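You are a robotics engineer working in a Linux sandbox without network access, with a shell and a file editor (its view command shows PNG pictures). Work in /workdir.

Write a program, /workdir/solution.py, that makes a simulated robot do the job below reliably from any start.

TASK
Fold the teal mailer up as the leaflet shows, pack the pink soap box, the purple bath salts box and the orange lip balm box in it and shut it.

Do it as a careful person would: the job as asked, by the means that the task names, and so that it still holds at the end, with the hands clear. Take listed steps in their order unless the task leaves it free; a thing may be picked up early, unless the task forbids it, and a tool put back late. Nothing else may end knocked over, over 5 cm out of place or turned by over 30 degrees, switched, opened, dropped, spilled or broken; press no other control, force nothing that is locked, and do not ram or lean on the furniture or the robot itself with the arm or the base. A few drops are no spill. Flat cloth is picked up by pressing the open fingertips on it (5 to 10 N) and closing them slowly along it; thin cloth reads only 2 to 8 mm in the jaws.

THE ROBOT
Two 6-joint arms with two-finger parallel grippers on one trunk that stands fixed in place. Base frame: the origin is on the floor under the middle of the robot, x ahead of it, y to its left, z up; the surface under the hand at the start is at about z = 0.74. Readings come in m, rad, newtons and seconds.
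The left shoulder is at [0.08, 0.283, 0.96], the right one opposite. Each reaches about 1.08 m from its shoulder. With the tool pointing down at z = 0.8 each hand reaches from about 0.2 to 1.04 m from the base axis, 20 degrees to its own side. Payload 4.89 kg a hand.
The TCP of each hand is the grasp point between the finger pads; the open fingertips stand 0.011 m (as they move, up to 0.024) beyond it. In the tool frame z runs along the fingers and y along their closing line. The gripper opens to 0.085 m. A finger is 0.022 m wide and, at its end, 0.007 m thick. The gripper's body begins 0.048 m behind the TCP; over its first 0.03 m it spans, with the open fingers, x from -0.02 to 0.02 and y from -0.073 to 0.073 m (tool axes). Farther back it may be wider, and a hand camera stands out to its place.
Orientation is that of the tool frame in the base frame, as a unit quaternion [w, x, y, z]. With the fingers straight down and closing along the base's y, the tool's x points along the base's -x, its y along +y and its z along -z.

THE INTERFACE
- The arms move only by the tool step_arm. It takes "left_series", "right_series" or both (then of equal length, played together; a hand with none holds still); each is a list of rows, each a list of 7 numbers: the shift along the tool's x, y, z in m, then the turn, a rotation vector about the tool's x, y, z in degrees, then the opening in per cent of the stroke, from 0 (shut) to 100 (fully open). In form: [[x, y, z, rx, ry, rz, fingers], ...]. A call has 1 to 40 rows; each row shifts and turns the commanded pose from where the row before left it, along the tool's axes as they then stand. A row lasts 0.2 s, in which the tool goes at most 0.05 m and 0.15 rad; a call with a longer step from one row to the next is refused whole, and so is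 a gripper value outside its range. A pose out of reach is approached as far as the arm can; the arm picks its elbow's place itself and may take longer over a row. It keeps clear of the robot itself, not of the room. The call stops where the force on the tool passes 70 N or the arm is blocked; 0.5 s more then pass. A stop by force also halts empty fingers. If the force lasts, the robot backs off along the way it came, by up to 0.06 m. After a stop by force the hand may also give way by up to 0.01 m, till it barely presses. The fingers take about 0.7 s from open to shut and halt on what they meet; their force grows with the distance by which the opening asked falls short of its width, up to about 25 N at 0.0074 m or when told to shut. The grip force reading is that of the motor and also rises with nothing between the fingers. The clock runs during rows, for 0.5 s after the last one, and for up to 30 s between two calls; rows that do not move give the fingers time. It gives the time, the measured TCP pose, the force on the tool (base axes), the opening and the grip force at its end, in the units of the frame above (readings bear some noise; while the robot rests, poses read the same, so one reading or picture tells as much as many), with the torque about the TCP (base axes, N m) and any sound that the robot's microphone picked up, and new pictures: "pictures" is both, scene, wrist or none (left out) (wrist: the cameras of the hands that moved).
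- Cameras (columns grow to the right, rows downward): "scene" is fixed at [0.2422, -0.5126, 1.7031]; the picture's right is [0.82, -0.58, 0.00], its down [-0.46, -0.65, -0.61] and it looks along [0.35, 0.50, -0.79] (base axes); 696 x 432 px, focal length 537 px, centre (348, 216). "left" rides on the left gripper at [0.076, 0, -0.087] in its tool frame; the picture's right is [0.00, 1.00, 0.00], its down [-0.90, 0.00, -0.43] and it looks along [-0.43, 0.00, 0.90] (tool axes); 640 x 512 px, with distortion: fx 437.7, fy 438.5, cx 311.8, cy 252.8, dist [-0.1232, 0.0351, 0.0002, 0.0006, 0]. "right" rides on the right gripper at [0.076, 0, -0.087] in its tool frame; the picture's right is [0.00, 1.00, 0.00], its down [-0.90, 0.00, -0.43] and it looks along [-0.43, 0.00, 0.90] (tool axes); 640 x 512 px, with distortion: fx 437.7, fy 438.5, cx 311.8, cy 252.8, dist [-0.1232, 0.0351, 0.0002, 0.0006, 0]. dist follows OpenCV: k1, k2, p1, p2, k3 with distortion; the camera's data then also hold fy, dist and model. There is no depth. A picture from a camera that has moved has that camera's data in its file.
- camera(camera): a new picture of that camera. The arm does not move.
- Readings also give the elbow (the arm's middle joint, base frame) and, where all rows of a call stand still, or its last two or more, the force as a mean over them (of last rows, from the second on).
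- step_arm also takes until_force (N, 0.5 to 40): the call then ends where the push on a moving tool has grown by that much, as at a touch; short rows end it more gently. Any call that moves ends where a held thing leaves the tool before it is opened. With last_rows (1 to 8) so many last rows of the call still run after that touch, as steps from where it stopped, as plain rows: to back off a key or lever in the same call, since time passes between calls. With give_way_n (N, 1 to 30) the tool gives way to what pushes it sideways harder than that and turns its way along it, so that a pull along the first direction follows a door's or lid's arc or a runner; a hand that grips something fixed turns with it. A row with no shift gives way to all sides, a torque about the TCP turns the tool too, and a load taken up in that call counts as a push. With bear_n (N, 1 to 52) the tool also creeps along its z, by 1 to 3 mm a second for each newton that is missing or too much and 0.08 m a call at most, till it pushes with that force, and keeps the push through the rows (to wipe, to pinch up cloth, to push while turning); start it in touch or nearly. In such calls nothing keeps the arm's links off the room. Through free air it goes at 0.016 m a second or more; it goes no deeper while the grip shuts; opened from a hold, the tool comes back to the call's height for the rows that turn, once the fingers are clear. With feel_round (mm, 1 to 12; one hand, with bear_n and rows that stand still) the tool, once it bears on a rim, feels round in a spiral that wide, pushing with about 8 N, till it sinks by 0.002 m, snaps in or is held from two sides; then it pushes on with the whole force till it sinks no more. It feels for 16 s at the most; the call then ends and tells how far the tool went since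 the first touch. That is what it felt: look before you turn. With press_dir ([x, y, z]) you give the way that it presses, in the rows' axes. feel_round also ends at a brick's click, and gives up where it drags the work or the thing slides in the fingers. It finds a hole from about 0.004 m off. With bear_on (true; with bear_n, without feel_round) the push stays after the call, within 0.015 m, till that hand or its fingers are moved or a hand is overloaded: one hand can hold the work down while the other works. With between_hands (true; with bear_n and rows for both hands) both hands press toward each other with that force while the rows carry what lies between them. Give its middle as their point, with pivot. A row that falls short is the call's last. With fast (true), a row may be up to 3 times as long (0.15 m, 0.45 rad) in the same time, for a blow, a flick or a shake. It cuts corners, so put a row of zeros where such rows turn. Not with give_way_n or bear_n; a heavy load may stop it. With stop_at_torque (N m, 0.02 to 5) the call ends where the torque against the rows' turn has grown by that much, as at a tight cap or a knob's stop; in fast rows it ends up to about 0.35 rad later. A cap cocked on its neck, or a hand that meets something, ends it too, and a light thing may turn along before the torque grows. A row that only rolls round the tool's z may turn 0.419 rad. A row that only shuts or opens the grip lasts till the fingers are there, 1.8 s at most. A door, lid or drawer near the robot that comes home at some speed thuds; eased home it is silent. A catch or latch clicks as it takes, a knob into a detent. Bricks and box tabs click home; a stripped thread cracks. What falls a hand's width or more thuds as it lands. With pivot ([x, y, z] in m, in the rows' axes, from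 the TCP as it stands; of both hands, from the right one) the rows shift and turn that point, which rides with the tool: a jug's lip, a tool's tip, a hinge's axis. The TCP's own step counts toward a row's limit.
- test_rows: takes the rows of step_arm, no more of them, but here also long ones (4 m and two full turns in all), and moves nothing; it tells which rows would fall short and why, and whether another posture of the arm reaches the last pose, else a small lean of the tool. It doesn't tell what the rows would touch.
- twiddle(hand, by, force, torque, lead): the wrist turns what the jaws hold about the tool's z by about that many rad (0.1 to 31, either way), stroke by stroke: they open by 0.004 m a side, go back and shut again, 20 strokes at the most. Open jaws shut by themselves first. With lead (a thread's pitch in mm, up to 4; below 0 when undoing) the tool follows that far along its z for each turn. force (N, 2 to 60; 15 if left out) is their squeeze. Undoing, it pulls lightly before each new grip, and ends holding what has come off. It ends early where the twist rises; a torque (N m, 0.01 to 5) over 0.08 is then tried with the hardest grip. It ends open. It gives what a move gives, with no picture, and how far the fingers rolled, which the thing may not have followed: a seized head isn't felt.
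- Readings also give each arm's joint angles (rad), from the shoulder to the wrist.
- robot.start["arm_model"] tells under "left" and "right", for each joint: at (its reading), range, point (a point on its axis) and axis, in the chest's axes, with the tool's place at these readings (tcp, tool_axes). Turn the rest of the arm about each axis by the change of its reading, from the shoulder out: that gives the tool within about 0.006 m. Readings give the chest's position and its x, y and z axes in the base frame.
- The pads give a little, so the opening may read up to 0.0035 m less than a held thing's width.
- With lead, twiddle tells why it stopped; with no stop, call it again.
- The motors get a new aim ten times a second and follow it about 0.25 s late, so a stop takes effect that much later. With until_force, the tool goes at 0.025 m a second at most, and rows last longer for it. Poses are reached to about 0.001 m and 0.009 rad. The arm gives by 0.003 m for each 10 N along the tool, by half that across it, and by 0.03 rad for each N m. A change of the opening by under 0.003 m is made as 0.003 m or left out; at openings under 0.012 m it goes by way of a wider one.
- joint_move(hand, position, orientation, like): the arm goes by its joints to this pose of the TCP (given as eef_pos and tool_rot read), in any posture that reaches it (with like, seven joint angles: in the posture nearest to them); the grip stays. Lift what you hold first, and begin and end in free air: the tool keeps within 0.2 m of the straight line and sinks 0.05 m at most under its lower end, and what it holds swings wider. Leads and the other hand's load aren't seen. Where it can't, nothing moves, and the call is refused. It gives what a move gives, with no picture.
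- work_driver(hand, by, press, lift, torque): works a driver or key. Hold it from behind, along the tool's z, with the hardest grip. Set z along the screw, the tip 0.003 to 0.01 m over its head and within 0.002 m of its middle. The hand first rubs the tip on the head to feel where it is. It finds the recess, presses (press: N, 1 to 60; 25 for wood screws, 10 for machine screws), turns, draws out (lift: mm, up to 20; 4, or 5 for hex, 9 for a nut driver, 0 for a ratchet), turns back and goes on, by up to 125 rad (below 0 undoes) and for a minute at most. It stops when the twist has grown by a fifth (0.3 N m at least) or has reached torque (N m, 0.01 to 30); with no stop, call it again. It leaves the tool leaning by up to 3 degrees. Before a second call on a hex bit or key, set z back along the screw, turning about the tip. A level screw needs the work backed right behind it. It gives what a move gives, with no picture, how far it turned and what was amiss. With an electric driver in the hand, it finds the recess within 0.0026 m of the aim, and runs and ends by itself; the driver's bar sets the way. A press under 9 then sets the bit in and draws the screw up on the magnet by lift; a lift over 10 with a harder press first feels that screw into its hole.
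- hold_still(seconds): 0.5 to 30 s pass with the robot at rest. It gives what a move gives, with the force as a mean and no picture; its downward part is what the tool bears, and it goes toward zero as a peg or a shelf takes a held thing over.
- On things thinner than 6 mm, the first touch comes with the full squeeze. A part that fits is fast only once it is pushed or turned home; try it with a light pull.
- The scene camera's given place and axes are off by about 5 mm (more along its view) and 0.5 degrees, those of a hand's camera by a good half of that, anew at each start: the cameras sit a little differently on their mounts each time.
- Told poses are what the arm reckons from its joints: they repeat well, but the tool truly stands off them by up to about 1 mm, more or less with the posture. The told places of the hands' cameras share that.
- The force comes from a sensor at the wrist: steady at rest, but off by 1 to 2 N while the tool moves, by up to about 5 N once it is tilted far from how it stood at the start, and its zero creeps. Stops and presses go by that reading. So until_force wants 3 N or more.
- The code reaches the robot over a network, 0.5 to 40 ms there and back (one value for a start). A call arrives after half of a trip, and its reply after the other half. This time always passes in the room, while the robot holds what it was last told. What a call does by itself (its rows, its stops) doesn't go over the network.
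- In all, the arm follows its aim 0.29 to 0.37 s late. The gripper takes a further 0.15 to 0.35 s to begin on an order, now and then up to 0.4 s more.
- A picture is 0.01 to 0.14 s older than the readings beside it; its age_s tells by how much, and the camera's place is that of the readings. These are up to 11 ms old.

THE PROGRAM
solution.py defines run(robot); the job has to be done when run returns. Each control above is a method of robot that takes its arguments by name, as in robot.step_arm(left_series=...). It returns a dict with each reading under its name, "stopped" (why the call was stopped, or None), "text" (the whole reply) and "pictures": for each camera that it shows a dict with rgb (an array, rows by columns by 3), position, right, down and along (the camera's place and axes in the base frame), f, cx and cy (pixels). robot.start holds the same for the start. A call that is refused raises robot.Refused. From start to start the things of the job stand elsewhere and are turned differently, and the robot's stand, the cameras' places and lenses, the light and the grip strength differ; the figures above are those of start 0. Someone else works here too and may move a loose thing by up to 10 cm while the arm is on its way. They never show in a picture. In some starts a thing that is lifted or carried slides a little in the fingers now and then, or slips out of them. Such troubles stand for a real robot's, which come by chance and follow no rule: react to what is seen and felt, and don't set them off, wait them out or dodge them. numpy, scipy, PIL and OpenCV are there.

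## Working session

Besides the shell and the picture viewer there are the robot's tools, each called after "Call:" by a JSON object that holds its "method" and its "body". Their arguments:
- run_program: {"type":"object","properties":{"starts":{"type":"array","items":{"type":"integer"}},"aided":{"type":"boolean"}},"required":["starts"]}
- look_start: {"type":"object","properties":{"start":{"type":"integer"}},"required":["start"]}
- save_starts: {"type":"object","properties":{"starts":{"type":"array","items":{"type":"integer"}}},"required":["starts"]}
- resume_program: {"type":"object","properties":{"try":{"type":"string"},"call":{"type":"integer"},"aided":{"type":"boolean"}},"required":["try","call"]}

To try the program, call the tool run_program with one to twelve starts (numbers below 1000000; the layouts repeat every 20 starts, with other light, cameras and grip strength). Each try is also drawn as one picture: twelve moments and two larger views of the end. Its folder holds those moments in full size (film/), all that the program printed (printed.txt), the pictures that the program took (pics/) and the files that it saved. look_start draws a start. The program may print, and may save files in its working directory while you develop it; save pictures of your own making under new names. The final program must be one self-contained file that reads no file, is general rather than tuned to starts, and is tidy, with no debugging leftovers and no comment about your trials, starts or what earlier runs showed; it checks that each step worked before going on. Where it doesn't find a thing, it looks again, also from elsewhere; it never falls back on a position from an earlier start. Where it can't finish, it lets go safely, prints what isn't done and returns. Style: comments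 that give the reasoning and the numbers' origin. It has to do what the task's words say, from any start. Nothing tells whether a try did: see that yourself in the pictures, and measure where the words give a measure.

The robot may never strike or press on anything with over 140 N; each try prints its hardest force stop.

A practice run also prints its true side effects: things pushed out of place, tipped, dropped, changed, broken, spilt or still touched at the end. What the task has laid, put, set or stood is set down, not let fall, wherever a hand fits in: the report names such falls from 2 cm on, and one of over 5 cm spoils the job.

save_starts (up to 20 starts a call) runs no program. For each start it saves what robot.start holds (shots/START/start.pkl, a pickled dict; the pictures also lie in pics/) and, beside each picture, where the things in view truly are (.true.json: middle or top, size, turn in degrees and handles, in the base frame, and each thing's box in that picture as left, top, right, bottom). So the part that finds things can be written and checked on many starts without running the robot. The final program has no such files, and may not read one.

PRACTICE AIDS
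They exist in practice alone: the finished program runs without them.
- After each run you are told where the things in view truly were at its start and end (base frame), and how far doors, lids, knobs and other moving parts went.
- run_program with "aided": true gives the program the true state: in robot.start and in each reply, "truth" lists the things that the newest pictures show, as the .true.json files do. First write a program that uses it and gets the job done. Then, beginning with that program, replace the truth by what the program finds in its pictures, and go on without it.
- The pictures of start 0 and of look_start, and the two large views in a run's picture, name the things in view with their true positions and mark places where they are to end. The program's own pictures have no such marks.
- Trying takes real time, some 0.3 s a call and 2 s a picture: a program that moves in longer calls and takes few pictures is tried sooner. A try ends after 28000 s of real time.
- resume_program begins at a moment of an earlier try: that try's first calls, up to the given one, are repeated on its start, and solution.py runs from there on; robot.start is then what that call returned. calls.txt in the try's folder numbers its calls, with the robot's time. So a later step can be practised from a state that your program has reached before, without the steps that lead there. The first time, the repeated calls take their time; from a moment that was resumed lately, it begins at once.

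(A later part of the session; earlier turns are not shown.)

View /workdir/view/room.png

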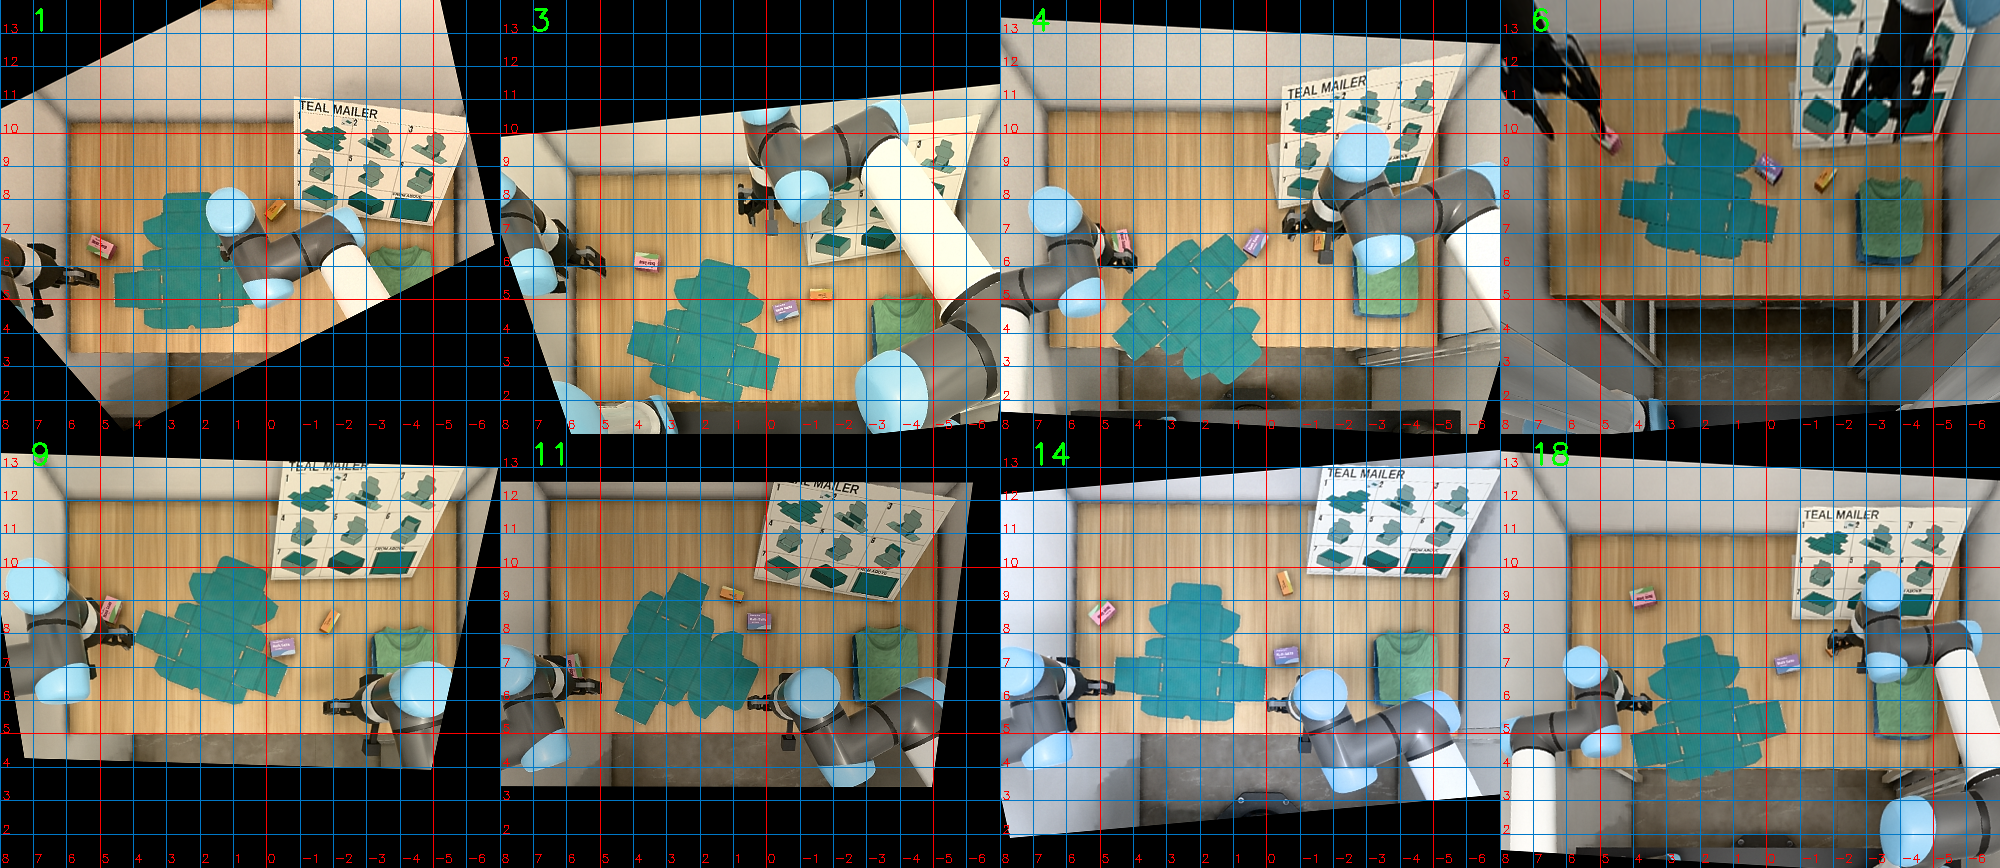

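```bash
cd /workdir
cat > dev/base2.py <<'E'
import numpy as np, cv2, pickle, time
from scipy.spatial.transform import Rotation as Rot
np.set_printoptions(precision=4,suppress=True,linewidth=200)
def quat2R(q): return Rot.from_quat([q[1],q[2],q[3],q[0]]).as_matrix()
def unit(v): v=np.asarray(v,float); return v/np.linalg.norm(v)
def framex(z,x):
    z=unit(z); x=np.asarray(x,float); x=unit(x-z*(x@z)); return np.column_stack([x,np.cross(z,x),z])
def rot(ax,deg): return Rot.from_rotvec(unit(ax)*np.radians(deg)).as_matrix()
def sind(a): return np.sin(np.radians(a))
def cosd(a): return np.cos(np.radians(a))
Z=np.array([0,0,1.])
def tipz(w): return (11+np.sqrt(57.3**2-(w/2-5.4)**2)-43.7)/1000
def tool(cam,du=0,dv=0):
    """tool axes in the mailer frame: camera toward azimuth cam (0=+u, 90=+v), top leaning du toward +u and dv toward +v"""
    z=unit([-np.tan(np.radians(du)),-np.tan(np.radians(dv)),-1]); R=framex([0,0,-1],[cosd(cam),sind(cam),0])
    ax=np.cross([0,0,-1],z)
    return R if np.linalg.norm(ax)<1e-9 else rot(ax,np.degrees(np.arccos(-z[2])))@R
SH={'front wall':'F','back wall':'B','lid':'lid','tuck flap':'tuck','left outer wall':'Lo','left wall top':'Lt','left inner wall':'Li','right outer wall':'Ro','right wall top':'Rt','right inner wall':'Ri','left front ear':'LFe','right front ear':'RFe','left back ear':'LBe','right back ear':'RBe','left lid wing':'Lw','right lid wing':'Rw'}
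LOG=open('log.txt','w')
def log(*a): print(*a,file=LOG,flush=True)
L,R_='left','right'
class Bot:
    def __init__(s,robot):
        s.r=robot; s.last=robot.start; s.T={}; s.n=0; s.A={}
        s.w={h:float(np.clip(robot.start[h+'_width']*1000,0,85)) for h in('left','right')}
        s.cmd={h:s.pose(h) for h in('left','right')}
        s.note(robot.start); s.setframe([0,0],0)
    def note(s,r):
        s.now={t['name']:t for t in r.get('truth',[])}
        s.T.update(s.now)
        s.A.update({v:s.now['teal mailer '+k]['now'] for k,v in SH.items() if 'teal mailer '+k in s.now})
    def setframe(s,xy,yaw):
        s.O=np.array([xy[0],xy[1],0.74]); s.M=rot(Z,yaw); s.yaw=yaw
    def mailer(s):
        m=s.T['teal mailer']; ax=[]
        for k,sg in(('front wall',-1),('back wall',1),('lid',1)):
            t=s.now.get('teal mailer '+k)
            if t: ax.append(np.degrees(np.arctan2(sg*t['axis'][1],sg*t['axis'][0])))
        s.setframe(m['centre'],(m['yaw']+ax[0])/2 if ax and abs(ax[0]-m['yaw'])<2 else m['yaw'])
    def P(s,p): return s.O+s.M@np.array(p,float)/1000
    def loc(s,p): return s.M.T@(p-s.O)*1000
    def angles(s):
        m=s.now.get('teal mailer')
        return (f"M({' '.join(f'{x:.0f}' for x in s.loc(np.array(m['centre'])))}) y{m['yaw']-s.yaw:.0f}{' t'+str(m['tilt']) if m['tilt'] else ''} " if m else '')+' '.join(f"{v}={s.now['teal mailer '+k]['now']:.0f}" for k,v in SH.items() if 'teal mailer '+k in s.now and abs(s.now['teal mailer '+k]['now'])>1.5)
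    def pose(s,h): return np.array(s.last[h+'_eef_pos']),quat2R(s.last[h+'_tool_rot'])
    def tip(s,h,cmd=False):
        p,R=s.cmd[h] if cmd else s.pose(h); return s.loc(p+R[:,2]*tipz(s.w[h]))
    def force(s,h): return s.M.T@s.last[h+'_force']
    def path(s,way,step=40,turn=0.13,**kw):
        """way: {hand:[(tip mm,R or None,opening mm or None),...]} in the work frame, equal lengths"""
        rows={h:[] for h in way}; poses={h:[] for h in way}
        cur={h:(s.cmd[h][0]+s.cmd[h][1][:,2]*tipz(s.w[h]),s.cmd[h][1],s.w[h]) for h in way}
        for k in range(max(len(v) for v in way.values())):
            n=1; goal={}
            for h in way:
                p0,R0,w0=cur[h]; p,R,w=(list(way[h][min(k,len(way[h])-1)])+[None,None])[:3]
                p=p0 if p is None else s.P(p); R=R0 if R is None else s.M@R; w=w0 if w is None else w; goal[h]=p,R,w
                ang=np.linalg.norm(Rot.from_matrix(R0.T@R).as_rotvec()); d=np.linalg.norm(p-p0)
                n=int(max(n,np.ceil(d*1000/step-1e-6),np.ceil(ang/turn-1e-6),np.ceil((d+ang*0.025+abs(tipz(w)-tipz(w0)))/0.048)))
            for h in way:
                p0,R0,w0=cur[h]; p,R,w=goal[h]
                rv=Rot.from_matrix(R0.T@R).as_rotvec(); Rc=R0; pc=p0-R0[:,2]*tipz(w0)
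                for i in range(1,n+1):
                    Rn=R0@Rot.from_rotvec(rv*i/n).as_matrix(); wn=w0+(w-w0)*i/n; pn=p0+(p-p0)*i/n-Rn[:,2]*tipz(wn)
                    rows[h].append([float(x) for x in list(Rc.T@(pn-pc))+list(np.degrees(rv/n))+[np.clip(wn/0.85,0,100)]]); poses[h].append((pn,Rn,wn)); Rc,pc=Rn,pn
                cur[h]=goal[h]
        N=len(rows[h])
        for i in range(0,N,40):
            s.raw(**{h+'_series':rows[h][i:i+40] for h in way},**kw)
            for h in way:
                pn,Rn,w=poses[h][min(i+40,N)-1]; s.cmd[h]=(pn,Rn); s.w[h]=w
            short=[l for l in s.last['text'].split('\n') if 'as far as' in l or 'short' in l or 'clear' in l]
            if s.last['stopped'] or short or 'bear_n' in kw:
                for h in way:
                    s.cmd[h]=(s.pose(h)[0],s.cmd[h][1]) if 'until_force' in kw and not short else s.pose(h)
                if short or (s.last['stopped'] and 'until_force' not in kw):
                    log('STOP',s.n,s.last['stopped'],short); raise RuntimeError('stop')
                if s.last['stopped']: break
            for h in way:
                e=np.linalg.norm(s.pose(h)[0]-s.cmd[h][0])
                if e>0.012: log('OFF',s.n,h,round(e*1000),[l for l in s.last['text'].split('\n') if not l.startswith(('left','right','chest','time_s','truth'))])
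        return s.last
    def go(s,h,p,R=None,w=None,**kw): return s.path({h:[(p,R,w)]},**kw)
    def by(s,h,d,**kw): return s.go(h,s.tip(h,True)+np.asarray(d),**kw)
    def grip(s,h,w):
        s.raw(**{h+'_series':[[0,0,0,0,0,0,float(np.clip(w/0.85,0,100))]]}); s.w[h]=w
    def bear(s,h,F,n=4):
        R=s.cmd[h][1]
        s.raw(**{h+'_series':[[0,0,0,0,0,0,min(100,s.w[h]/0.85)]]*n},bear_n=F,bear_on=True,press_dir=[float(x) for x in R.T@-Z])
        s.cmd[h]=(s.pose(h)[0],R)
    def raw(s,**kw):
        s.last=s.r.step_arm(**kw); s.n+=1; s.note(s.last); return s.last
    def look(s,c):
        r=s.r.camera(camera=c); s.n+=1; s.note(r); return r['pictures'][c]
    def say(s,tag,h=None):
        r=s.last
        snd=[l for l in r['text'].split('\n') if 'sound' in l or 'heard' in l or 'click' in l]
        f=lambda v:'('+' '.join(f'{x:.1f}' for x in v)+')'
        hs=' '.join(f"{k[0].upper()}{f(s.tip(k))} F{f(s.force(k))}"+(f" w{r[k+'_width']*1000:.1f}" if 0.0005<r[k+'_width']<0.084 else '') for k in ([h] if h else ['left','right']))
        log(f"[{s.n}] {tag}: {r['time_s']:.0f}s {hs} {'stop' if r['stopped'] else ''}| {s.angles()}",*snd)
E
cat > dev/st.py <<'E'
def near(a,b,per=180): return b+(a-b+per/2)%per-per/2
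def shift_box(b,h,name,xy,yaw=None):
    t=b.T[name]; b.setframe([0,0],0); c=np.array(t['centre'])*1000; W=t['size'][1]*1000
    cam=near(t['yaw'],180); cam2=cam if yaw is None else near(yaw,cam)
    b.go(h,[c[0],c[1],80],tool(cam),W+24); b.path({h:[([c[0],c[1],20],),([c[0],c[1],9],)]},step=20)
    b.grip(h,W-3); b.say('grip',h); log(b.last[h+'_grasp_force'])
    z=b.tip(h,True)[2]
    b.path({h:[([c[0],c[1],60],),([xy[0],xy[1],60],tool(cam2)),([xy[0],xy[1],z+10],)]}); b.go(h,[xy[0],xy[1],z+0.5],step=4); b.say('set',h)
    b.grip(h,W+16); b.by(h,[0,0,80]); log(b.T[name])
def drag(b,h,xy,yaw):
    b.mailer(); b.go(h,[0,0,80],tool(-90),85); b.path({h:[([0,0,20],),([0,0,12],),([0,0,5],)]})
    b.bear(h,10); b.say('press',h); z=b.tip(h)[2]
    p=b.loc(np.array([xy[0],xy[1],0.74])); p[2]=z-3.5
    b.by(h,[0,0,-3.5]); b.say('press',h)
    b.go(h,p,tool(-90+yaw-b.yaw),step=12,turn=0.06); b.setframe(xy,yaw); b.say('dragged',h)
    b.by(h,[0,0,60]); b.say('up',h)
def hold(b,h,p,R,F=30,w=85,z=3):
    b.path({h:[([p[0],p[1],z+30],R,w),([p[0],p[1],z+12],),([p[0],p[1],z+4],)]},step=30); b.bear(h,F); b.say('hold',h)
def edge_lift(b,h,hinge,out,r,cam,top,pre,at=None):
    """friction lift: hinge point (u,v), outward unit vector, reach r"""
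    hinge=np.array([*hinge,0.]); out=np.array([*out,0.]); R=tool(cam)
    p=hinge+out*(r-8); b.path({h:[(p+Z*40,R,0),(p+Z*14,),(p+Z*7,)]},step=30)
    b.go(h,p-Z*4,step=1.5,until_force=3); b.say('card',h); z0=b.tip(h)[2]-3
    b.path({h:[(p+Z*9,),(hinge+out*(r+11)+Z*9,),(hinge+out*(r+11)+Z*(z0+2),),(hinge+out*(r+11)+Z*z0,)]},step=10); b.say('beside',h)
    b.go(h,hinge+out*(r-4)+Z*z0,step=1,until_force=4); b.say('edge',h)
    r0=(b.tip(h)-hinge)@out-pre
    b.go(h,hinge+out*r0+Z*z0); b.say('pre',h)
    c=lambda a:hinge+out*(r0-r*(1-cosd(a)))+Z*(z0+r*sind(a))
    da=3*65/r; a0=0
    for a1 in (top/8,top/3,top):
        b.path({h:[(c(a),) for a in np.linspace(a0,a1,int((a1-a0)/da)+2)[1:]]}); b.say('arc',h); a0=a1
    return c
def front(b):
    b.mailer(); b.path({L:[([-25,-130,100],tool(-180),0)],R_:[([0,14,60],tool(-90,0,18),85)]})
    hold(b,R_,(0,14),tool(-90,0,18))
    c=edge_lift(b,L,(-25,-56.5),(0,-1),65,-180,56,2.6)
    b.go(L,[-25,-140,50]); b.say('rel')
    b.mailer()
    b.go(L,[-25,-140,6],tool(-90,0,-22)); 
    if b.A['F']<10: raise RuntimeError
    def c(a,r=48): return [-25,-56.5-r*cosd(a)-9*sind(a),1.5+r*sind(a)-9*cosd(a)+max(0,30-a)*0.2]
    b.path({L:[(c(a,np.interp(a,[15,60],[68,50])),tool(-90,0,-np.interp(a,[60,135],[22,35]))) for a in np.arange(15,143,4)]}); b.say('push')
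    b.path({L:[(c(a,50),) for a in np.arange(135,59,-10)]}); b.say('rel',L)
    b.by(L,[-40,-20,80]); b.by(R_,[0,0,30]); b.say('done')
def back(b):
    b.mailer()
    b.path({L:[([-200,-50,120],tool(-180),0),([-200,200,120],),([0,282,60],)],R_:[([0,10,40],tool(-90,0,0),85)]})
    hold(b,R_,(0,10),tool(-90,0,0))
    c=edge_lift(b,L,(0,56.5),(0,1),233.5,-180,60,1.8)
    b.path({L:[(c(a)+np.array([0,(60-a)*0.6,0]),) for a in np.arange(57,25,-4)]}); b.say('rel',L)
    b.by(L,[0,15,0]); b.say('rel',L)
def run(robot):
    b=Bot(robot)
    shift_box(b,R_,'purple bath salts box',(640,-80),0)
    b.go(L,[500,450,200]); drag(b,R_,(0.44,0.15),-90); front(b); back(b)
E
cat dev/base2.py dev/st.py > solution.py
```

```text
(no output)
```

Call:
{"method": "run_program", "body": {"starts": [19], "aided": true}}

```text
start 19: the program crashed; ended at 24 s after 14 calls; force stops 0; side effects: none; picture: runs/016_start19/film.png
truly, at the start (base frame, m): teal mailer middle [0.442, 0.231, 0.741], turned -87.0 degrees; pink soap box middle [0.66, 0.445, 0.75], turned 78.0 degrees; teal mailer inside top [0.446, 0.232, 0.743], turned -87.0 degrees; purple bath salts box middle [0.641, 0.035, 0.749], turned -85.0 degrees; orange lip balm box middle [0.652, -0.165, 0.749], turned -42.0 degrees; teal mailer left lid wing middle [0.613, 0.347, 0.741], turned to 0.0 degrees (shut 90.0, open 0.0); teal mailer left back ear middle [0.523, 0.351, 0.741], turned to 0.0 degrees (shut 90.0, open 0.0); teal mailer right lid wing middle [0.625, 0.136, 0.741], turned to 0.0 degrees (shut 90.0, open 0.0); teal mailer right inner wall middle [0.454, 0.034, 0.741], turned to 0.0 degrees (shut 90.0, open 0.0); teal mailer right back ear middle [0.536, 0.121, 0.741], turned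 to 0.0 degrees (shut 90.0, open 0.0); teal mailer right wall top middle [0.452, 0.07, 0.741], turned to 0.0 degrees (shut 90.0, open 0.0); teal mailer left wall top middle [0.433, 0.393, 0.741], turned to 0.0 degrees (shut 90.0, open 0.0); teal mailer left inner wall middle [0.431, 0.428, 0.741], turned to 0.0 degrees (shut 90.0, open 0.0); teal mailer left outer wall middle [0.435, 0.357, 0.741], turned to -0.0 degrees (shut 90.0, open 0.0); teal mailer lid middle [0.619, 0.241, 0.741], turned to -0.0 degrees (shut 90.0, open 0.0); mailer leaflet middle [0.877, -0.288, 0.873], turned -89.0 degrees
truly, at the end (base frame, m): teal mailer middle [0.442, 0.168, 0.742], turned -86.0 degrees; pink soap box middle [0.66, 0.445, 0.75], turned 78.0 degrees; teal mailer inside top [0.446, 0.168, 0.743], turned -86.0 degrees; purple bath salts box middle [0.64, -0.08, 0.749], turned 0.0 degrees; orange lip balm box middle [0.652, -0.165, 0.749], turned -42.0 degrees; teal mailer front wall middle [0.353, 0.162, 0.742], turned to 0.1 degrees (shut 90.0, open 0.0); teal mailer back wall middle [0.531, 0.173, 0.742], turned to 0.0 degrees (shut 90.0, open 0.0); teal mailer right outer wall middle [0.45, 0.042, 0.742], turned to 0.1 degrees (shut 90.0, open 0.0); teal mailer right front ear middle [0.362, 0.047, 0.742], turned to 0.0 degrees (shut 90.0, open 0.0); teal mailer right back ear middle [0.537, 0.058, 0.742], turned to 0.0 degrees (shut 90.0, open 0.0); teal mailer right wall top middle [0.452, 0.006, 0.742], turned to -0.0 degrees (shut 90.0, open 0.0); teal mailer left outer wall middle [0.434, 0.293, 0.742], turned to 0.0 degrees (shut 90.0, open 0.0); teal mailer left front ear middle [0.347, 0.277, 0.742], turned to 0.1 degrees (shut 90.0, open 0.0); teal mailer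 left back ear middle [0.522, 0.288, 0.742], turned to 0.0 degrees (shut 90.0, open 0.0); teal mailer right inner wall middle [0.454, -0.029, 0.742], turned to -0.0 degrees (shut 90.0, open 0.0); teal mailer left wall top middle [0.432, 0.329, 0.742], turned to 0.0 degrees (shut 90.0, open 0.0)
truly, parts that move: teal mailer left lid wing turns from 90 (shut) to 0 (open) degrees: 0 at the start, 0 to 0 on the way, 0 at the end; teal mailer left back ear turns from 90 (shut) to 0 (open) degrees: 0 at the start, 0 to 0 on the way, 0 at the end; teal mailer right lid wing turns from 90 (shut) to 0 (open) degrees: 0 at the start, 0 to 0 on the way, 0 at the end; teal mailer right inner wall turns from 90 (shut) to 0 (open) degrees: 0 at the start, 0 to 0 on the way, -0 at the end; teal mailer right back ear turns from 90 (shut) to 0 (open) degrees: 0 at the start, 0 to 0 on the way, 0 at the end; teal mailer right wall top turns from 90 (shut) to 0 (open) degrees: 0 at the start, 0 to 0 on the way, -0 at the end; teal mailer left wall top turns from 90 (shut) to 0 (open) degrees: 0 at the start, 0 to 0 on the way, 0 at the end; teal mailer left inner wall turns from 90 (shut) to 0 (open) degrees: 0 at the start, 0 to 0 on the way, 0 at the end
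Traceback (most recent call last):
  File "solution.py", line 155, in run
    b.go(L,[500,450,200]); drag(b,R_,(0.44,0.15),-90); front(b); back(b)
                           ~~~~^^^^^^^^^^^^^^^^^^^^^^
  File "solution.py", line 116, in drag
    b.by(h,[0,0,60]); b.say('up',h)
    ~~~~^^^^^^^^^^^^
  File "solution.py", line 84, in by
    def by(s,h,d,**kw): return s.go(h,s.tip(h,True)+np.asarray(d),**kw)
                               ~~~~^^^^^^^^^^^^^^^^^^^^^^^^^^^^^^^^^^^^
  File "solution.py", line 83, in go
    def go(s,h,p,R=None,w=None,**kw): return s.path({h:[(p,R,w)]},**kw)
                                             ~~~~~~^^^^^^^^^^^^^^^^^^^^
  File "solution.py", line 77, in path
    log('STOP',s.n,s.last['stopped'],short); raise RuntimeError('stop')
                                             ^^^^^^^^^^^^^^^^^^^^^^^^^^
RuntimeError: stop
```

```bash
cd /workdir; dev/L
```

```text
[3] grip: 6s R(640.8 35.4 3.0) F(-0.1 -0.1 0.7) w45.6 | M(442 231 1) y-87 
8.8
[5] set: 11s R(640.1 -79.9 3.4) F(-0.1 0.2 -0.2) w45.6 | M(442 231 1) y-87 
{'name': 'purple bath salts box', 'centre': [0.64, -0.08, 0.749], 'size': [0.07, 0.046, 0.018], 'yaw': 0.0, 'tilt': 0, 'foot_top_z': [0.74, 0.758]}
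[11] press: 20s R(-0.8 0.3 2.6) F(2.5 -2.5 10.5) | M(0 0 1) y0 
[12] press: 21s R(-0.8 0.3 2.5) F(1.6 -3.7 16.1) | M(0 0 1) y0 
[13] dragged: 23s R(-2.5 1.2 1.7) F(-5.3 -0.4 14.4) | M(-19 3 1) y3 
STOP 14 stopped in row 2 (right hand): the held thing left the tool; the commanded pose is now the measured one []
```

```bash
cd /workdir; python3 - <<'E'
s=open('dev/base2.py').read()
s=s.replace("""                if short or (s.last['stopped'] and""","""                if 'left the tool' in (s.last['stopped'] or ''):
                    log('left-the-tool',s.n,s.last['stopped'][:40])
                    row=int(s.last['stopped'].split('row ')[1].split()[0]); k=wk[i+row-1]
                    return s.path({h:v[min(k,len(v)-1):] for h,v in way.items()},step,turn,**kw)
                if short or (s.last['stopped'] and""")
s=s.replace("rows={h:[] for h in way}; poses","wk=[]; rows={h:[] for h in way}; poses")
s=s.replace("""            for h in way:
                p0,R0,w0=cur[h]; p,R,w=goal[h]""","""            wk+=[k]*n
            for h in way:
                p0,R0,w0=cur[h]; p,R,w=goal[h]""")
open('dev/base2.py','w').write(s)
E
cat > dev/e.py <<'E'
def run(robot):
    b=Bot(robot); h=R_
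    for cam,w,F,d,step,dv in ((-90,85,5,(-60,0),12,0),(-90,85,5,(60,0),4,0),(-90,85,5,(0,60),12,0),(-90,85,10,(0,-60),12,0),(-90,60,6,(-60,0),12,15),(-90,60,6,(60,0),12,15),(-90,60,6,(0,60),12,15),(-90,60,6,(0,-60),12,15),(-90,0,6,(-60,0),12,0)):
        b.mailer(); b.path({h:[([0,0,40],tool(cam,0,dv),w),([0,0,20],),([0,0,12],),([0,0,5],)]})
        b.bear(h,F); z=b.tip(h)[2]; b.say('press',h)
        b.go(h,[d[0],d[1],z-F/2.7],step=step); b.say(f'drag {w} {F} {d} {step}',h)
        b.by(h,[0,0,30]); 
E
cat dev/base2.py dev/st.py dev/e.py > solution.py
```

```text
(no output)
```

Call:
{"method": "resume_program", "body": {"try": "016_start19", "call": 14, "aided": true}}

```text
start 19: the program ran to its end; ended at 77 s after 38 calls; force stops 0; side effects: none; picture: runs/017_start19/film.png
truly, at the start (base frame, m): teal mailer middle [0.442, 0.231, 0.741], turned -87.0 degrees; pink soap box middle [0.66, 0.445, 0.75], turned 78.0 degrees; teal mailer inside top [0.446, 0.232, 0.743], turned -87.0 degrees; purple bath salts box middle [0.641, 0.035, 0.749], turned -85.0 degrees; orange lip balm box middle [0.652, -0.165, 0.749], turned -42.0 degrees; teal mailer left lid wing middle [0.613, 0.347, 0.741], turned to 0.0 degrees (shut 90.0, open 0.0); teal mailer left back ear middle [0.523, 0.351, 0.741], turned to 0.0 degrees (shut 90.0, open 0.0); teal mailer right lid wing middle [0.625, 0.136, 0.741], turned to 0.0 degrees (shut 90.0, open 0.0); teal mailer right inner wall middle [0.454, 0.034, 0.741], turned to 0.0 degrees (shut 90.0, open 0.0); teal mailer right back ear middle [0.536, 0.121, 0.741], turned to 0.0 degrees (shut 90.0, open 0.0); teal mailer right wall top middle [0.452, 0.07, 0.741], turned to 0.0 degrees (shut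 90.0, open 0.0); teal mailer left wall top middle [0.433, 0.393, 0.741], turned to 0.0 degrees (shut 90.0, open 0.0); teal mailer left inner wall middle [0.431, 0.428, 0.741], turned to 0.0 degrees (shut 90.0, open 0.0); teal mailer left outer wall middle [0.435, 0.357, 0.741], turned to -0.0 degrees (shut 90.0, open 0.0); teal mailer lid middle [0.619, 0.241, 0.741], turned to -0.0 degrees (shut 90.0, open 0.0); mailer leaflet middle [0.877, -0.288, 0.873], turned -89.0 degrees
truly, at the end (base frame, m): teal mailer middle [0.437, 0.199, 0.742], turned -89.0 degrees; pink soap box middle [0.66, 0.445, 0.75], turned 78.0 degrees; teal mailer inside top [0.441, 0.199, 0.743], turned -89.0 degrees; purple bath salts box middle [0.64, -0.08, 0.749], turned 0.0 degrees; orange lip balm box middle [0.652, -0.165, 0.749], turned -42.0 degrees; teal mailer front wall middle [0.348, 0.197, 0.742], turned to 0.1 degrees (shut 90.0, open 0.0); teal mailer back wall middle [0.526, 0.2, 0.742], turned to -0.0 degrees (shut 90.0, open 0.0); teal mailer left outer wall middle [0.435, 0.325, 0.742], turned to 0.0 degrees (shut 90.0, open 0.0); teal mailer left front ear middle [0.347, 0.312, 0.742], turned to 0.1 degrees (shut 90.0, open 0.0); teal mailer left back ear middle [0.523, 0.315, 0.742], turned to 0.1 degrees (shut 90.0, open 0.0); teal mailer left wall top middle [0.434, 0.361, 0.742], turned to 0.0 degrees (shut 90.0, open 0.0); teal mailer right outer wall middle [0.439, 0.073, 0.742], turned to 0.0 degrees (shut 90.0, open 0.0); teal mailer right front ear middle [0.352, 0.082, 0.742], turned to 0.0 degrees (shut 90.0, open 0.0); teal mailer right back ear middle [0.527, 0.085, 0.742], turned to 0.1 degrees (shut 90.0, open 0.0); teal mailer left inner wall middle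 [0.433, 0.396, 0.742], turned to 0.0 degrees (shut 90.0, open 0.0); teal mailer lid middle [0.614, 0.202, 0.741], turned to -0.0 degrees (shut 90.0, open 0.0)
truly, parts that move: teal mailer left lid wing turns from 90 (shut) to 0 (open) degrees: 0 at the start, 0 to 0 on the way, 0 at the end; teal mailer left back ear turns from 90 (shut) to 0 (open) degrees: 0 at the start, 0 to 0.1 on the way, 0.1 at the end; teal mailer right lid wing turns from 90 (shut) to 0 (open) degrees: 0 at the start, 0 to 0 on the way, 0 at the end; teal mailer right inner wall turns from 90 (shut) to 0 (open) degrees: 0 at the start, 0 to 0 on the way, 0 at the end; teal mailer right back ear turns from 90 (shut) to 0 (open) degrees: 0 at the start, 0 to 0.1 on the way, 0.1 at the end; teal mailer right wall top turns from 90 (shut) to 0 (open) degrees: 0 at the start, 0 to 0 on the way, 0 at the end; teal mailer left wall top turns from 90 (shut) to 0 (open) degrees: 0 at the start, 0 to 0 on the way, 0 at the end; teal mailer left inner wall turns from 90 (shut) to 0 (open) degrees: 0 at the start, 0 to 0 on the way, 0 at the end
```

```bash
cd /workdir; dev/L
```

```text
[2] press: 26s R(0.1 0.2 2.9) F(1.8 -0.8 5.7) | M(0 0 1) y0 
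[3] drag 85 5 (-60, 0) 12: 28s R(-59.5 -0.0 2.7) F(3.8 -1.9 8.6) | M(-36 1 1) y-2 
[6] press: 32s R(-0.2 0.2 2.9) F(1.2 -0.8 4.6) | M(0 0 1) y0 
[7] drag 85 5 (60, 0) 4: 36s R(58.9 -0.2 2.6) F(-2.6 -0.6 7.1) | M(49 0 1) y1 
[10] press: 39s R(0.5 -0.3 2.9) F(-0.6 -1.5 4.8) | M(0 0 1) y-0 
[11] drag 85 5 (0, 60) 12: 41s R(-0.2 60.2 2.3) F(-0.2 -4.6 8.2) | M(-0 45 1) y-0 
[14] press: 45s R(-0.2 0.5 2.7) F(2.4 -3.0 11.9) | M(-1 0 1) y-0 
[15] drag 85 10 (0, -60) 12: 47s R(-0.6 -57.0 1.2) F(1.3 2.2 21.3) | M(-2 -52 1) y-0 
left-the-tool 16 stopped in row 1 (right hand): the held 
[19] press: 52s R(-0.2 0.3 5.7) F(-0.7 -1.7 5.6) w60.3 | M(0 1 1) y-0 
[20] drag 60 6 (-60, 0) 12: 53s R(-59.1 0.7 5.3) F(3.2 0.2 9.6) w61.2 | M(-37 1 1) y-1 
left-the-tool 21 stopped in row 1 (right hand): the held 
[24] press: 58s R(0.2 -0.0 5.7) F(1.3 -1.3 5.7) w60.3 | M(0 0 1) y0 
[25] drag 60 6 (60, 0) 12: 59s R(58.0 0.2 5.0) F(-2.8 0.9 7.4) w60.9 | M(33 1 1) y1 
[28] press: 63s R(0.3 -0.5 5.5) F(1.2 -1.1 6.3) w60.3 | M(0 0 1) y0 
[29] drag 60 6 (0, 60) 12: 65s R(-1.1 59.4 5.6) F(0.3 -4.3 11.1) w60.9 | M(-1 45 1) y0 
[32] press: 68s R(-0.7 -0.2 5.6) F(1.5 -1.4 6.4) w60.3 | M(0 0 1) y-0 
[33] drag 60 6 (0, -60) 12: 70s R(-0.4 -57.5 5.5) F(1.0 2.9 9.4) w60.9 | M(-0 -42 1) y-1 
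[36] press: 74s R(-0.0 0.6 2.7) F(1.6 -2.2 5.3) | M(0 0 1) y-0 
[37] drag 0 6 (-60, 0) 12: 76s R(-59.9 0.3 2.7) F(5.1 -0.8 12.4) | M(-39 1 1) y-1 
```

```bash
cd /workdir
python3 - <<'E'
s=open('dev/st.py').read()
a=s.index('def drag'); e=s.index('def hold')
s=s[:a]+'''def drag(b,h,xy,yaw):
    for k in range(5):
        b.mailer(); p=b.loc(np.array([xy[0],xy[1],0.74])); dy=near(yaw-b.yaw,0,360)
        if np.hypot(*p[:2])<5 and abs(dy)<1.5: break
        b.go(h,[0,0,50],tool(-90),85); b.path({h:[([0,0,20],),([0,0,12],),([0,0,5],)]})
        b.bear(h,12); p[2]=b.tip(h)[2]-6
        b.by(h,[0,0,-6]); b.go(h,p*[1.1,1.1,1],tool(-90+dy*1.1),step=8,turn=0.05); b.say('dragged',h)
        b.by(h,[0,0,50])
'''+s[e:]
open('dev/st.py','w').write(s)
E
cat dev/base2.py dev/st.py > solution.py
```

```text
(no output)
```

Call:
{"method": "run_program", "body": {"starts": [19], "aided": true}}

```text
start 19: the program crashed; ended at 75 s after 54 calls; force stops 0; side effects: gift is still touched; picture: runs/018_start19/film.png
truly, at the start (base frame, m): teal mailer middle [0.442, 0.231, 0.741], turned -87.0 degrees; pink soap box middle [0.66, 0.445, 0.75], turned 78.0 degrees; teal mailer inside top [0.446, 0.232, 0.743], turned -87.0 degrees; purple bath salts box middle [0.641, 0.035, 0.749], turned -85.0 degrees; orange lip balm box middle [0.652, -0.165, 0.749], turned -42.0 degrees; teal mailer left lid wing middle [0.613, 0.347, 0.741], turned to 0.0 degrees (shut 90.0, open 0.0); teal mailer left back ear middle [0.523, 0.351, 0.741], turned to 0.0 degrees (shut 90.0, open 0.0); teal mailer right lid wing middle [0.625, 0.136, 0.741], turned to 0.0 degrees (shut 90.0, open 0.0); teal mailer right inner wall middle [0.454, 0.034, 0.741], turned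 to 0.0 degrees (shut 90.0, open 0.0); teal mailer right back ear middle [0.536, 0.121, 0.741], turned to 0.0 degrees (shut 90.0, open 0.0); teal mailer right wall top middle [0.452, 0.07, 0.741], turned to 0.0 degrees (shut 90.0, open 0.0); teal mailer left wall top middle [0.433, 0.393, 0.741], turned to 0.0 degrees (shut 90.0, open 0.0); teal mailer left inner wall middle [0.431, 0.428, 0.741], turned to 0.0 degrees (shut 90.0, open 0.0); teal mailer left outer wall middle [0.435, 0.357, 0.741], turned to -0.0 degrees (shut 90.0, open 0.0); teal mailer lid middle [0.619, 0.241, 0.741], turned to -0.0 degrees (shut 90.0, open 0.0); mailer leaflet middle [0.877, -0.288, 0.873], turned -89.0 degrees
truly, at the end (base frame, m): teal mailer middle [0.44, 0.152, 0.741], turned -88.0 degrees; pink soap box middle [0.66, 0.445, 0.75], turned 78.0 degrees; teal mailer inside top [0.444, 0.152, 0.743], turned -88.0 degrees; purple bath salts box middle [0.64, -0.08, 0.749], turned 0.0 degrees; teal mailer front wall middle [0.351, 0.149, 0.741], turned to -0.0 degrees (shut 90.0, open 0.0); teal mailer back wall middle [0.529, 0.156, 0.741], turned to 0.0 degrees (shut 90.0, open 0.0); teal mailer left front ear middle [0.348, 0.264, 0.742], turned to 0.0 degrees (shut 90.0, open 0.0); teal mailer right outer wall middle [0.445, 0.026, 0.742], turned to 0.1 degrees (shut 90.0, open 0.0); teal mailer left outer wall middle [0.435, 0.278, 0.742], turned to 0.0 degrees (shut 90.0, open 0.0); teal mailer right back ear middle [0.532, 0.041, 0.742], turned to 0.0 degrees (shut 90.0, open 0.0); teal mailer left back ear middle [0.523, 0.27, 0.742], turned to 0.0 degrees (shut 90.0, open 0.0); teal mailer right front ear middle [0.357, 0.034, 0.742], turned to 0.0 degrees (shut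 90.0, open 0.0); teal mailer lid middle [0.616, 0.159, 0.741], turned to -0.0 degrees (shut 90.0, open 0.0); teal mailer right wall top middle [0.446, -0.01, 0.742], turned to 0.0 degrees (shut 90.0, open 0.0); teal mailer left wall top middle [0.434, 0.314, 0.742], turned to 0.0 degrees (shut 90.0, open 0.0); teal mailer right lid wing middle [0.62, 0.053, 0.742], turned to 0.1 degrees (shut 90.0, open 0.0)
truly, parts that move: teal mailer left lid wing turns from 90 (shut) to 0 (open) degrees: 0 at the start, 0 to 0 on the way, 0 at the end; teal mailer left back ear turns from 90 (shut) to 0 (open) degrees: 0 at the start, 0 to 0 on the way, 0 at the end; teal mailer right lid wing turns from 90 (shut) to 0 (open) degrees: 0 at the start, 0 to 0.1 on the way, 0.1 at the end; teal mailer right inner wall turns from 90 (shut) to 0 (open) degrees: 0 at the start, 0 to 0 on the way, -0 at the end; teal mailer right back ear turns from 90 (shut) to 0 (open) degrees: 0 at the start, 0 to 0 on the way, 0 at the end; teal mailer right wall top turns from 90 (shut) to 0 (open) degrees: 0 at the start, 0 to 0 on the way, 0 at the end; teal mailer left wall top turns from 90 (shut) to 0 (open) degrees: 0 at the start, 0 to 0 on the way, 0 at the end; teal mailer left inner wall turns from 90 (shut) to 0 (open) degrees: 0 at the start, 0 to 0 on the way, 0 at the end
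Traceback (most recent call last):
  File "solution.py", line 161, in run
    b.go(L,[500,450,200]); drag(b,R_,(0.44,0.15),-90); front(b); back(b)
                                                       ~~~~~^^^
  File "solution.py", line 146, in front
    if b.A['F']<10: raise RuntimeError
                    ^^^^^^^^^^^^^^^^^^
RuntimeError
```

```bash
cd /workdir; dev/L
```

```text
[3] grip: 6s R(640.8 35.2 3.4) F(0.3 0.5 0.7) w45.6 | M(442 231 1) y-87 
8.9
[5] set: 11s R(640.0 -80.0 3.5) F(0.3 0.4 -0.2) w45.6 | M(442 231 1) y-87 
{'name': 'purple bath salts box', 'centre': [0.64, -0.08, 0.749], 'size': [0.07, 0.046, 0.018], 'yaw': 0.0, 'tilt': 0, 'foot_top_z': [0.74, 0.758]}
[13] dragged: 24s R(85.8 -5.3 1.5) F(-7.1 -0.5 20.2) | M(69 -4 1) y-1 
left-the-tool 14 stopped in row 2 (right hand): the held 
[20] dragged: 31s R(7.0 -0.0 1.7) F(-5.1 -3.4 20.2) | M(2 -0 1) y-0 
left-the-tool 21 stopped in row 2 (right hand): the held 
[27] dragged: 37s R(3.1 0.4 1.8) F(-7.0 0.7 19.8) | M(0 0 1) y-0 
left-the-tool 28 stopped in row 2 (right hand): the held 
[34] dragged: 44s R(1.8 0.5 2.0) F(-3.4 -2.2 21.9) | M(0 0 1) y-0 
[40] dragged: 50s R(1.3 1.0 2.1) F(-2.6 -0.5 23.5) | M(0 0 1) y-0 
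[44] hold: 57s R(-0.0 13.8 5.7) F(2.8 -7.7 28.7) | M(0 0 1) y-0 
[46] card: 60s L(-24.5 -114.9 2.9) F(-0.5 -0.5 0.5) stop| M(0 0 1) y-0 
[47] beside: 62s L(-25.5 -131.9 -0.1) F(0.0 0.1 0.3) | M(0 0 1) y-0 
[48] edge: 63s L(-25.2 -129.6 0.1) F(-0.1 -0.3 -0.4) stop| M(0 0 1) y-0 
[49] pre: 64s L(-25.3 -127.8 -0.2) F(-1.6 -3.8 11.9) | M(0 0 1) y-0 
[50] arc: 66s L(-25.5 -126.5 6.9) F(0.1 -0.2 -0.5) | M(0 0 1) y-0 
[51] arc: 67s L(-24.7 -123.7 20.7) F(-0.3 -0.1 -0.5) | M(0 0 1) y-0 
[52] arc: 70s L(-25.4 -98.8 53.5) F(-0.6 -0.8 -0.1) | M(0 0 1) y-0 
[53] rel: 71s L(-25.1 -140.1 49.8) F(-0.5 0.1 -0.1) R(-0.1 14.0 5.7) F(2.7 -6.8 28.7) | M(0 0 1) y-0 
```

```bash
cd /workdir; python3 - <<'E'
s=open('dev/st.py').read()
a=s.index("    b.path({h:[(p+Z*9,)"); e=s.index('def front')
s=s[:a]+'''    z0+=0.5; q=hinge+out*(r+10)
    b.path({h:[(p+Z*9,),(q+Z*9,),(q+Z*(z0+3),),(q+Z*(z0+1),),(q+Z*z0,)]},step=10); b.say('beside',h)
    b.by(h,Z*(z0-b.tip(h)[2])); b.say('beside',h)
    q=b.tip(h,True)
    c=lambda a:q-out*r*(1-cosd(a))+Z*r*sind(a)
    b.path({h:[(q,)]*8+[(c(a),) for a in top*np.linspace(0,1,33)[1:]**1.4]},bear_n=pre,press_dir=[float(x) for x in -R.T@out]); b.say('arc',h)
    b.path({h:[(None,)]*3}); b.say('after',h)
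    q=hinge+out*(r+6)+Z*z0
    return c
'''+s[e:]
s=s.replace("-180,56,2.6)","-180,56,10)").replace("-180,60,1.8)","-180,60,5)").replace("abs(dy)<1.5","abs(dy)<3")
open('dev/st.py','w').write(s)
E
cat > dev/e.py <<'E'
def run(robot):
    b=Bot(robot); front(b); back(b)
E
cat dev/base2.py dev/st.py dev/e.py > solution.py
```

```text
(no output)
```

Call:
{"method": "resume_program", "body": {"try": "018_start19", "call": 22, "aided": true}}

```text
start 19: the program crashed; ended at 58 s after 11 calls; force stops 0; side effects: gift is still touched; picture: runs/019_start19/film.png
truly, at the start (base frame, m): teal mailer middle [0.442, 0.231, 0.741], turned -87.0 degrees; pink soap box middle [0.66, 0.445, 0.75], turned 78.0 degrees; teal mailer inside top [0.446, 0.232, 0.743], turned -87.0 degrees; purple bath salts box middle [0.641, 0.035, 0.749], turned -85.0 degrees; orange lip balm box middle [0.652, -0.165, 0.749], turned -42.0 degrees; teal mailer left lid wing middle [0.613, 0.347, 0.741], turned to 0.0 degrees (shut 90.0, open 0.0); teal mailer left back ear middle [0.523, 0.351, 0.741], turned to 0.0 degrees (shut 90.0, open 0.0); teal mailer right lid wing middle [0.625, 0.136, 0.741], turned to 0.0 degrees (shut 90.0, open 0.0); teal mailer right inner wall middle [0.454, 0.034, 0.741], turned to 0.0 degrees (shut 90.0, open 0.0); teal mailer right back ear middle [0.536, 0.121, 0.741], turned to 0.0 degrees (shut 90.0, open 0.0); teal mailer right wall top middle [0.452, 0.07, 0.741], turned to 0.0 degrees (shut 90.0, open 0.0); teal mailer left wall top middle [0.433, 0.393, 0.741], turned to 0.0 degrees (shut 90.0, open 0.0); teal mailer left inner wall middle [0.431, 0.428, 0.741], turned to 0.0 degrees (shut 90.0, open 0.0); teal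 mailer left outer wall middle [0.435, 0.357, 0.741], turned to -0.0 degrees (shut 90.0, open 0.0); teal mailer lid middle [0.619, 0.241, 0.741], turned to -0.0 degrees (shut 90.0, open 0.0); mailer leaflet middle [0.877, -0.288, 0.873], turned -89.0 degrees
truly, at the end (base frame, m): teal mailer middle [0.443, 0.157, 0.741], turned -88.0 degrees; pink soap box middle [0.66, 0.445, 0.75], turned 78.0 degrees; teal mailer inside top [0.447, 0.157, 0.743], turned -88.0 degrees; purple bath salts box middle [0.64, -0.08, 0.749], turned 0.0 degrees; teal mailer front wall middle [0.354, 0.154, 0.742], turned to 0.0 degrees (shut 90.0, open 0.0); teal mailer back wall middle [0.532, 0.16, 0.742], turned to 0.0 degrees (shut 90.0, open 0.0); teal mailer left front ear middle [0.351, 0.269, 0.742], turned to 0.0 degrees (shut 90.0, open 0.0); teal mailer left outer wall middle [0.438, 0.283, 0.742], turned to 0.0 degrees (shut 90.0, open 0.0); teal mailer right outer wall middle [0.447, 0.031, 0.742], turned to 0.1 degrees (shut 90.0, open 0.0); teal mailer left back ear middle [0.526, 0.275, 0.742], turned to 0.0 degrees (shut 90.0, open 0.0); teal mailer right back ear middle [0.534, 0.045, 0.742], turned to 0.0 degrees (shut 90.0, open 0.0); teal mailer right front ear middle [0.359, 0.039, 0.742], turned to 0.0 degrees (shut 90.0, open 0.0); teal mailer lid middle [0.619, 0.163, 0.742], turned to -0.0 degrees (shut 90.0, open 0.0); teal mailer left wall top middle [0.437, 0.318, 0.742], turned to 0.0 degrees (shut 90.0, open 0.0); teal mailer right wall top middle [0.448, -0.005, 0.742], turned to 0.0 degrees (shut 90.0, open 0.0); teal mailer left lid wing middle [0.615, 0.269, 0.742], turned to 0.0 degrees (shut 90.0, open 0.0)
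truly, parts that move: teal mailer left lid wing turns from 90 (shut) to 0 (open) degrees: 0 at the start, 0 to 0 on the way, 0 at the end; teal mailer left back ear turns from 90 (shut) to 0 (open) degrees: 0 at the start, 0 to 0 on the way, 0 at the end; teal mailer right lid wing turns from 90 (shut) to 0 (open) degrees: 0 at the start, 0 to 0 on the way, 0 at the end; teal mailer right inner wall turns from 90 (shut) to 0 (open) degrees: 0 at the start, 0 to 0 on the way, -0 at the end; teal mailer right back ear turns from 90 (shut) to 0 (open) degrees: 0 at the start, 0 to 0 on the way, 0 at the end; teal mailer right wall top turns from 90 (shut) to 0 (open) degrees: 0 at the start, 0 to 0 on the way, 0 at the end; teal mailer left wall top turns from 90 (shut) to 0 (open) degrees: 0 at the start, 0 to 0 on the way, 0 at the end; teal mailer left inner wall turns from 90 (shut) to 0 (open) degrees: 0 at the start, 0 to 0 on the way, 0 at the end
Traceback (most recent call last):
  File "solution.py", line 163, in run
    b=Bot(robot); front(b); back(b)
                  ~~~~~^^^
  File "solution.py", line 146, in front
    if b.A['F']<10: raise RuntimeError
                    ^^^^^^^^^^^^^^^^^^
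RuntimeError
```

```bash
cd /workdir; dev/L
```

```text
[3] hold: 38s R(0.2 14.1 5.4) F(6.2 -7.9 29.0) | M(0 0 1) y-0 
[5] card: 41s L(-24.8 -114.4 3.2) F(-0.4 -0.2 0.5) stop| M(0 0 1) y-0 
[6] beside: 43s L(-24.8 -131.0 0.4) F(-0.2 0.0 0.3) | M(0 0 1) y-0 
[7] beside: 44s L(-24.8 -131.0 0.4) F(-0.1 0.0 0.3) | M(0 0 1) y-0 
[8] arc: 52s L(-26.1 -48.3 51.8) F(-0.6 -12.8 -5.8) | M(-1 1 1) y-0 
[9] after: 54s L(-25.9 -48.2 52.2) F(-0.7 -12.5 -5.1) | M(-1 2 1) y-0 
[10] rel: 55s L(-23.9 -137.5 54.3) F(0.3 0.2 0.1) R(-1.0 16.0 5.3) F(3.5 -3.4 30.3) | M(-1 2 1) y-0 
```

```bash
cd /workdir; cat > dev/e.py <<'E'
def run(robot):
    b=Bot(robot); b.mailer(); h=L; R=tool(-180); pd=[float(x) for x in R.T@[0,1,0]]
    b.say('start')
    for dz in (0.4,0.0,1.0):
        q=np.array([-25,-131,dz]); b.path({h:[(q+Z*5,),(q+Z*2,),(q,)]}); b.say('beside',h)
        for k in range(3):
            b.path({h:[(None,)]*4},bear_n=10,bear_on=True,press_dir=pd); b.say('bear',h)
        for k in range(4):
            b.path({h:[(b.tip(h,True)+Z*1,)]},bear_n=10,bear_on=True,press_dir=pd); b.say('up',h)
        b.by(h,[0,-8,0])
E
cat dev/base2.py dev/st.py dev/e.py > solution.py; cat runs/019_start19/calls.txt | tail -12
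```

```text
22 32.3 s step_arm
23 35.3 s step_arm
24 36.5 s step_arm
25 37.9 s step_arm
26 39.6 s step_arm
27 41.1 s step_arm
28 42.9 s step_arm
29 43.7 s step_arm
30 52.3 s step_arm
31 53.6 s step_arm
32 54.8 s step_arm
33 58.0 s step_arm
```

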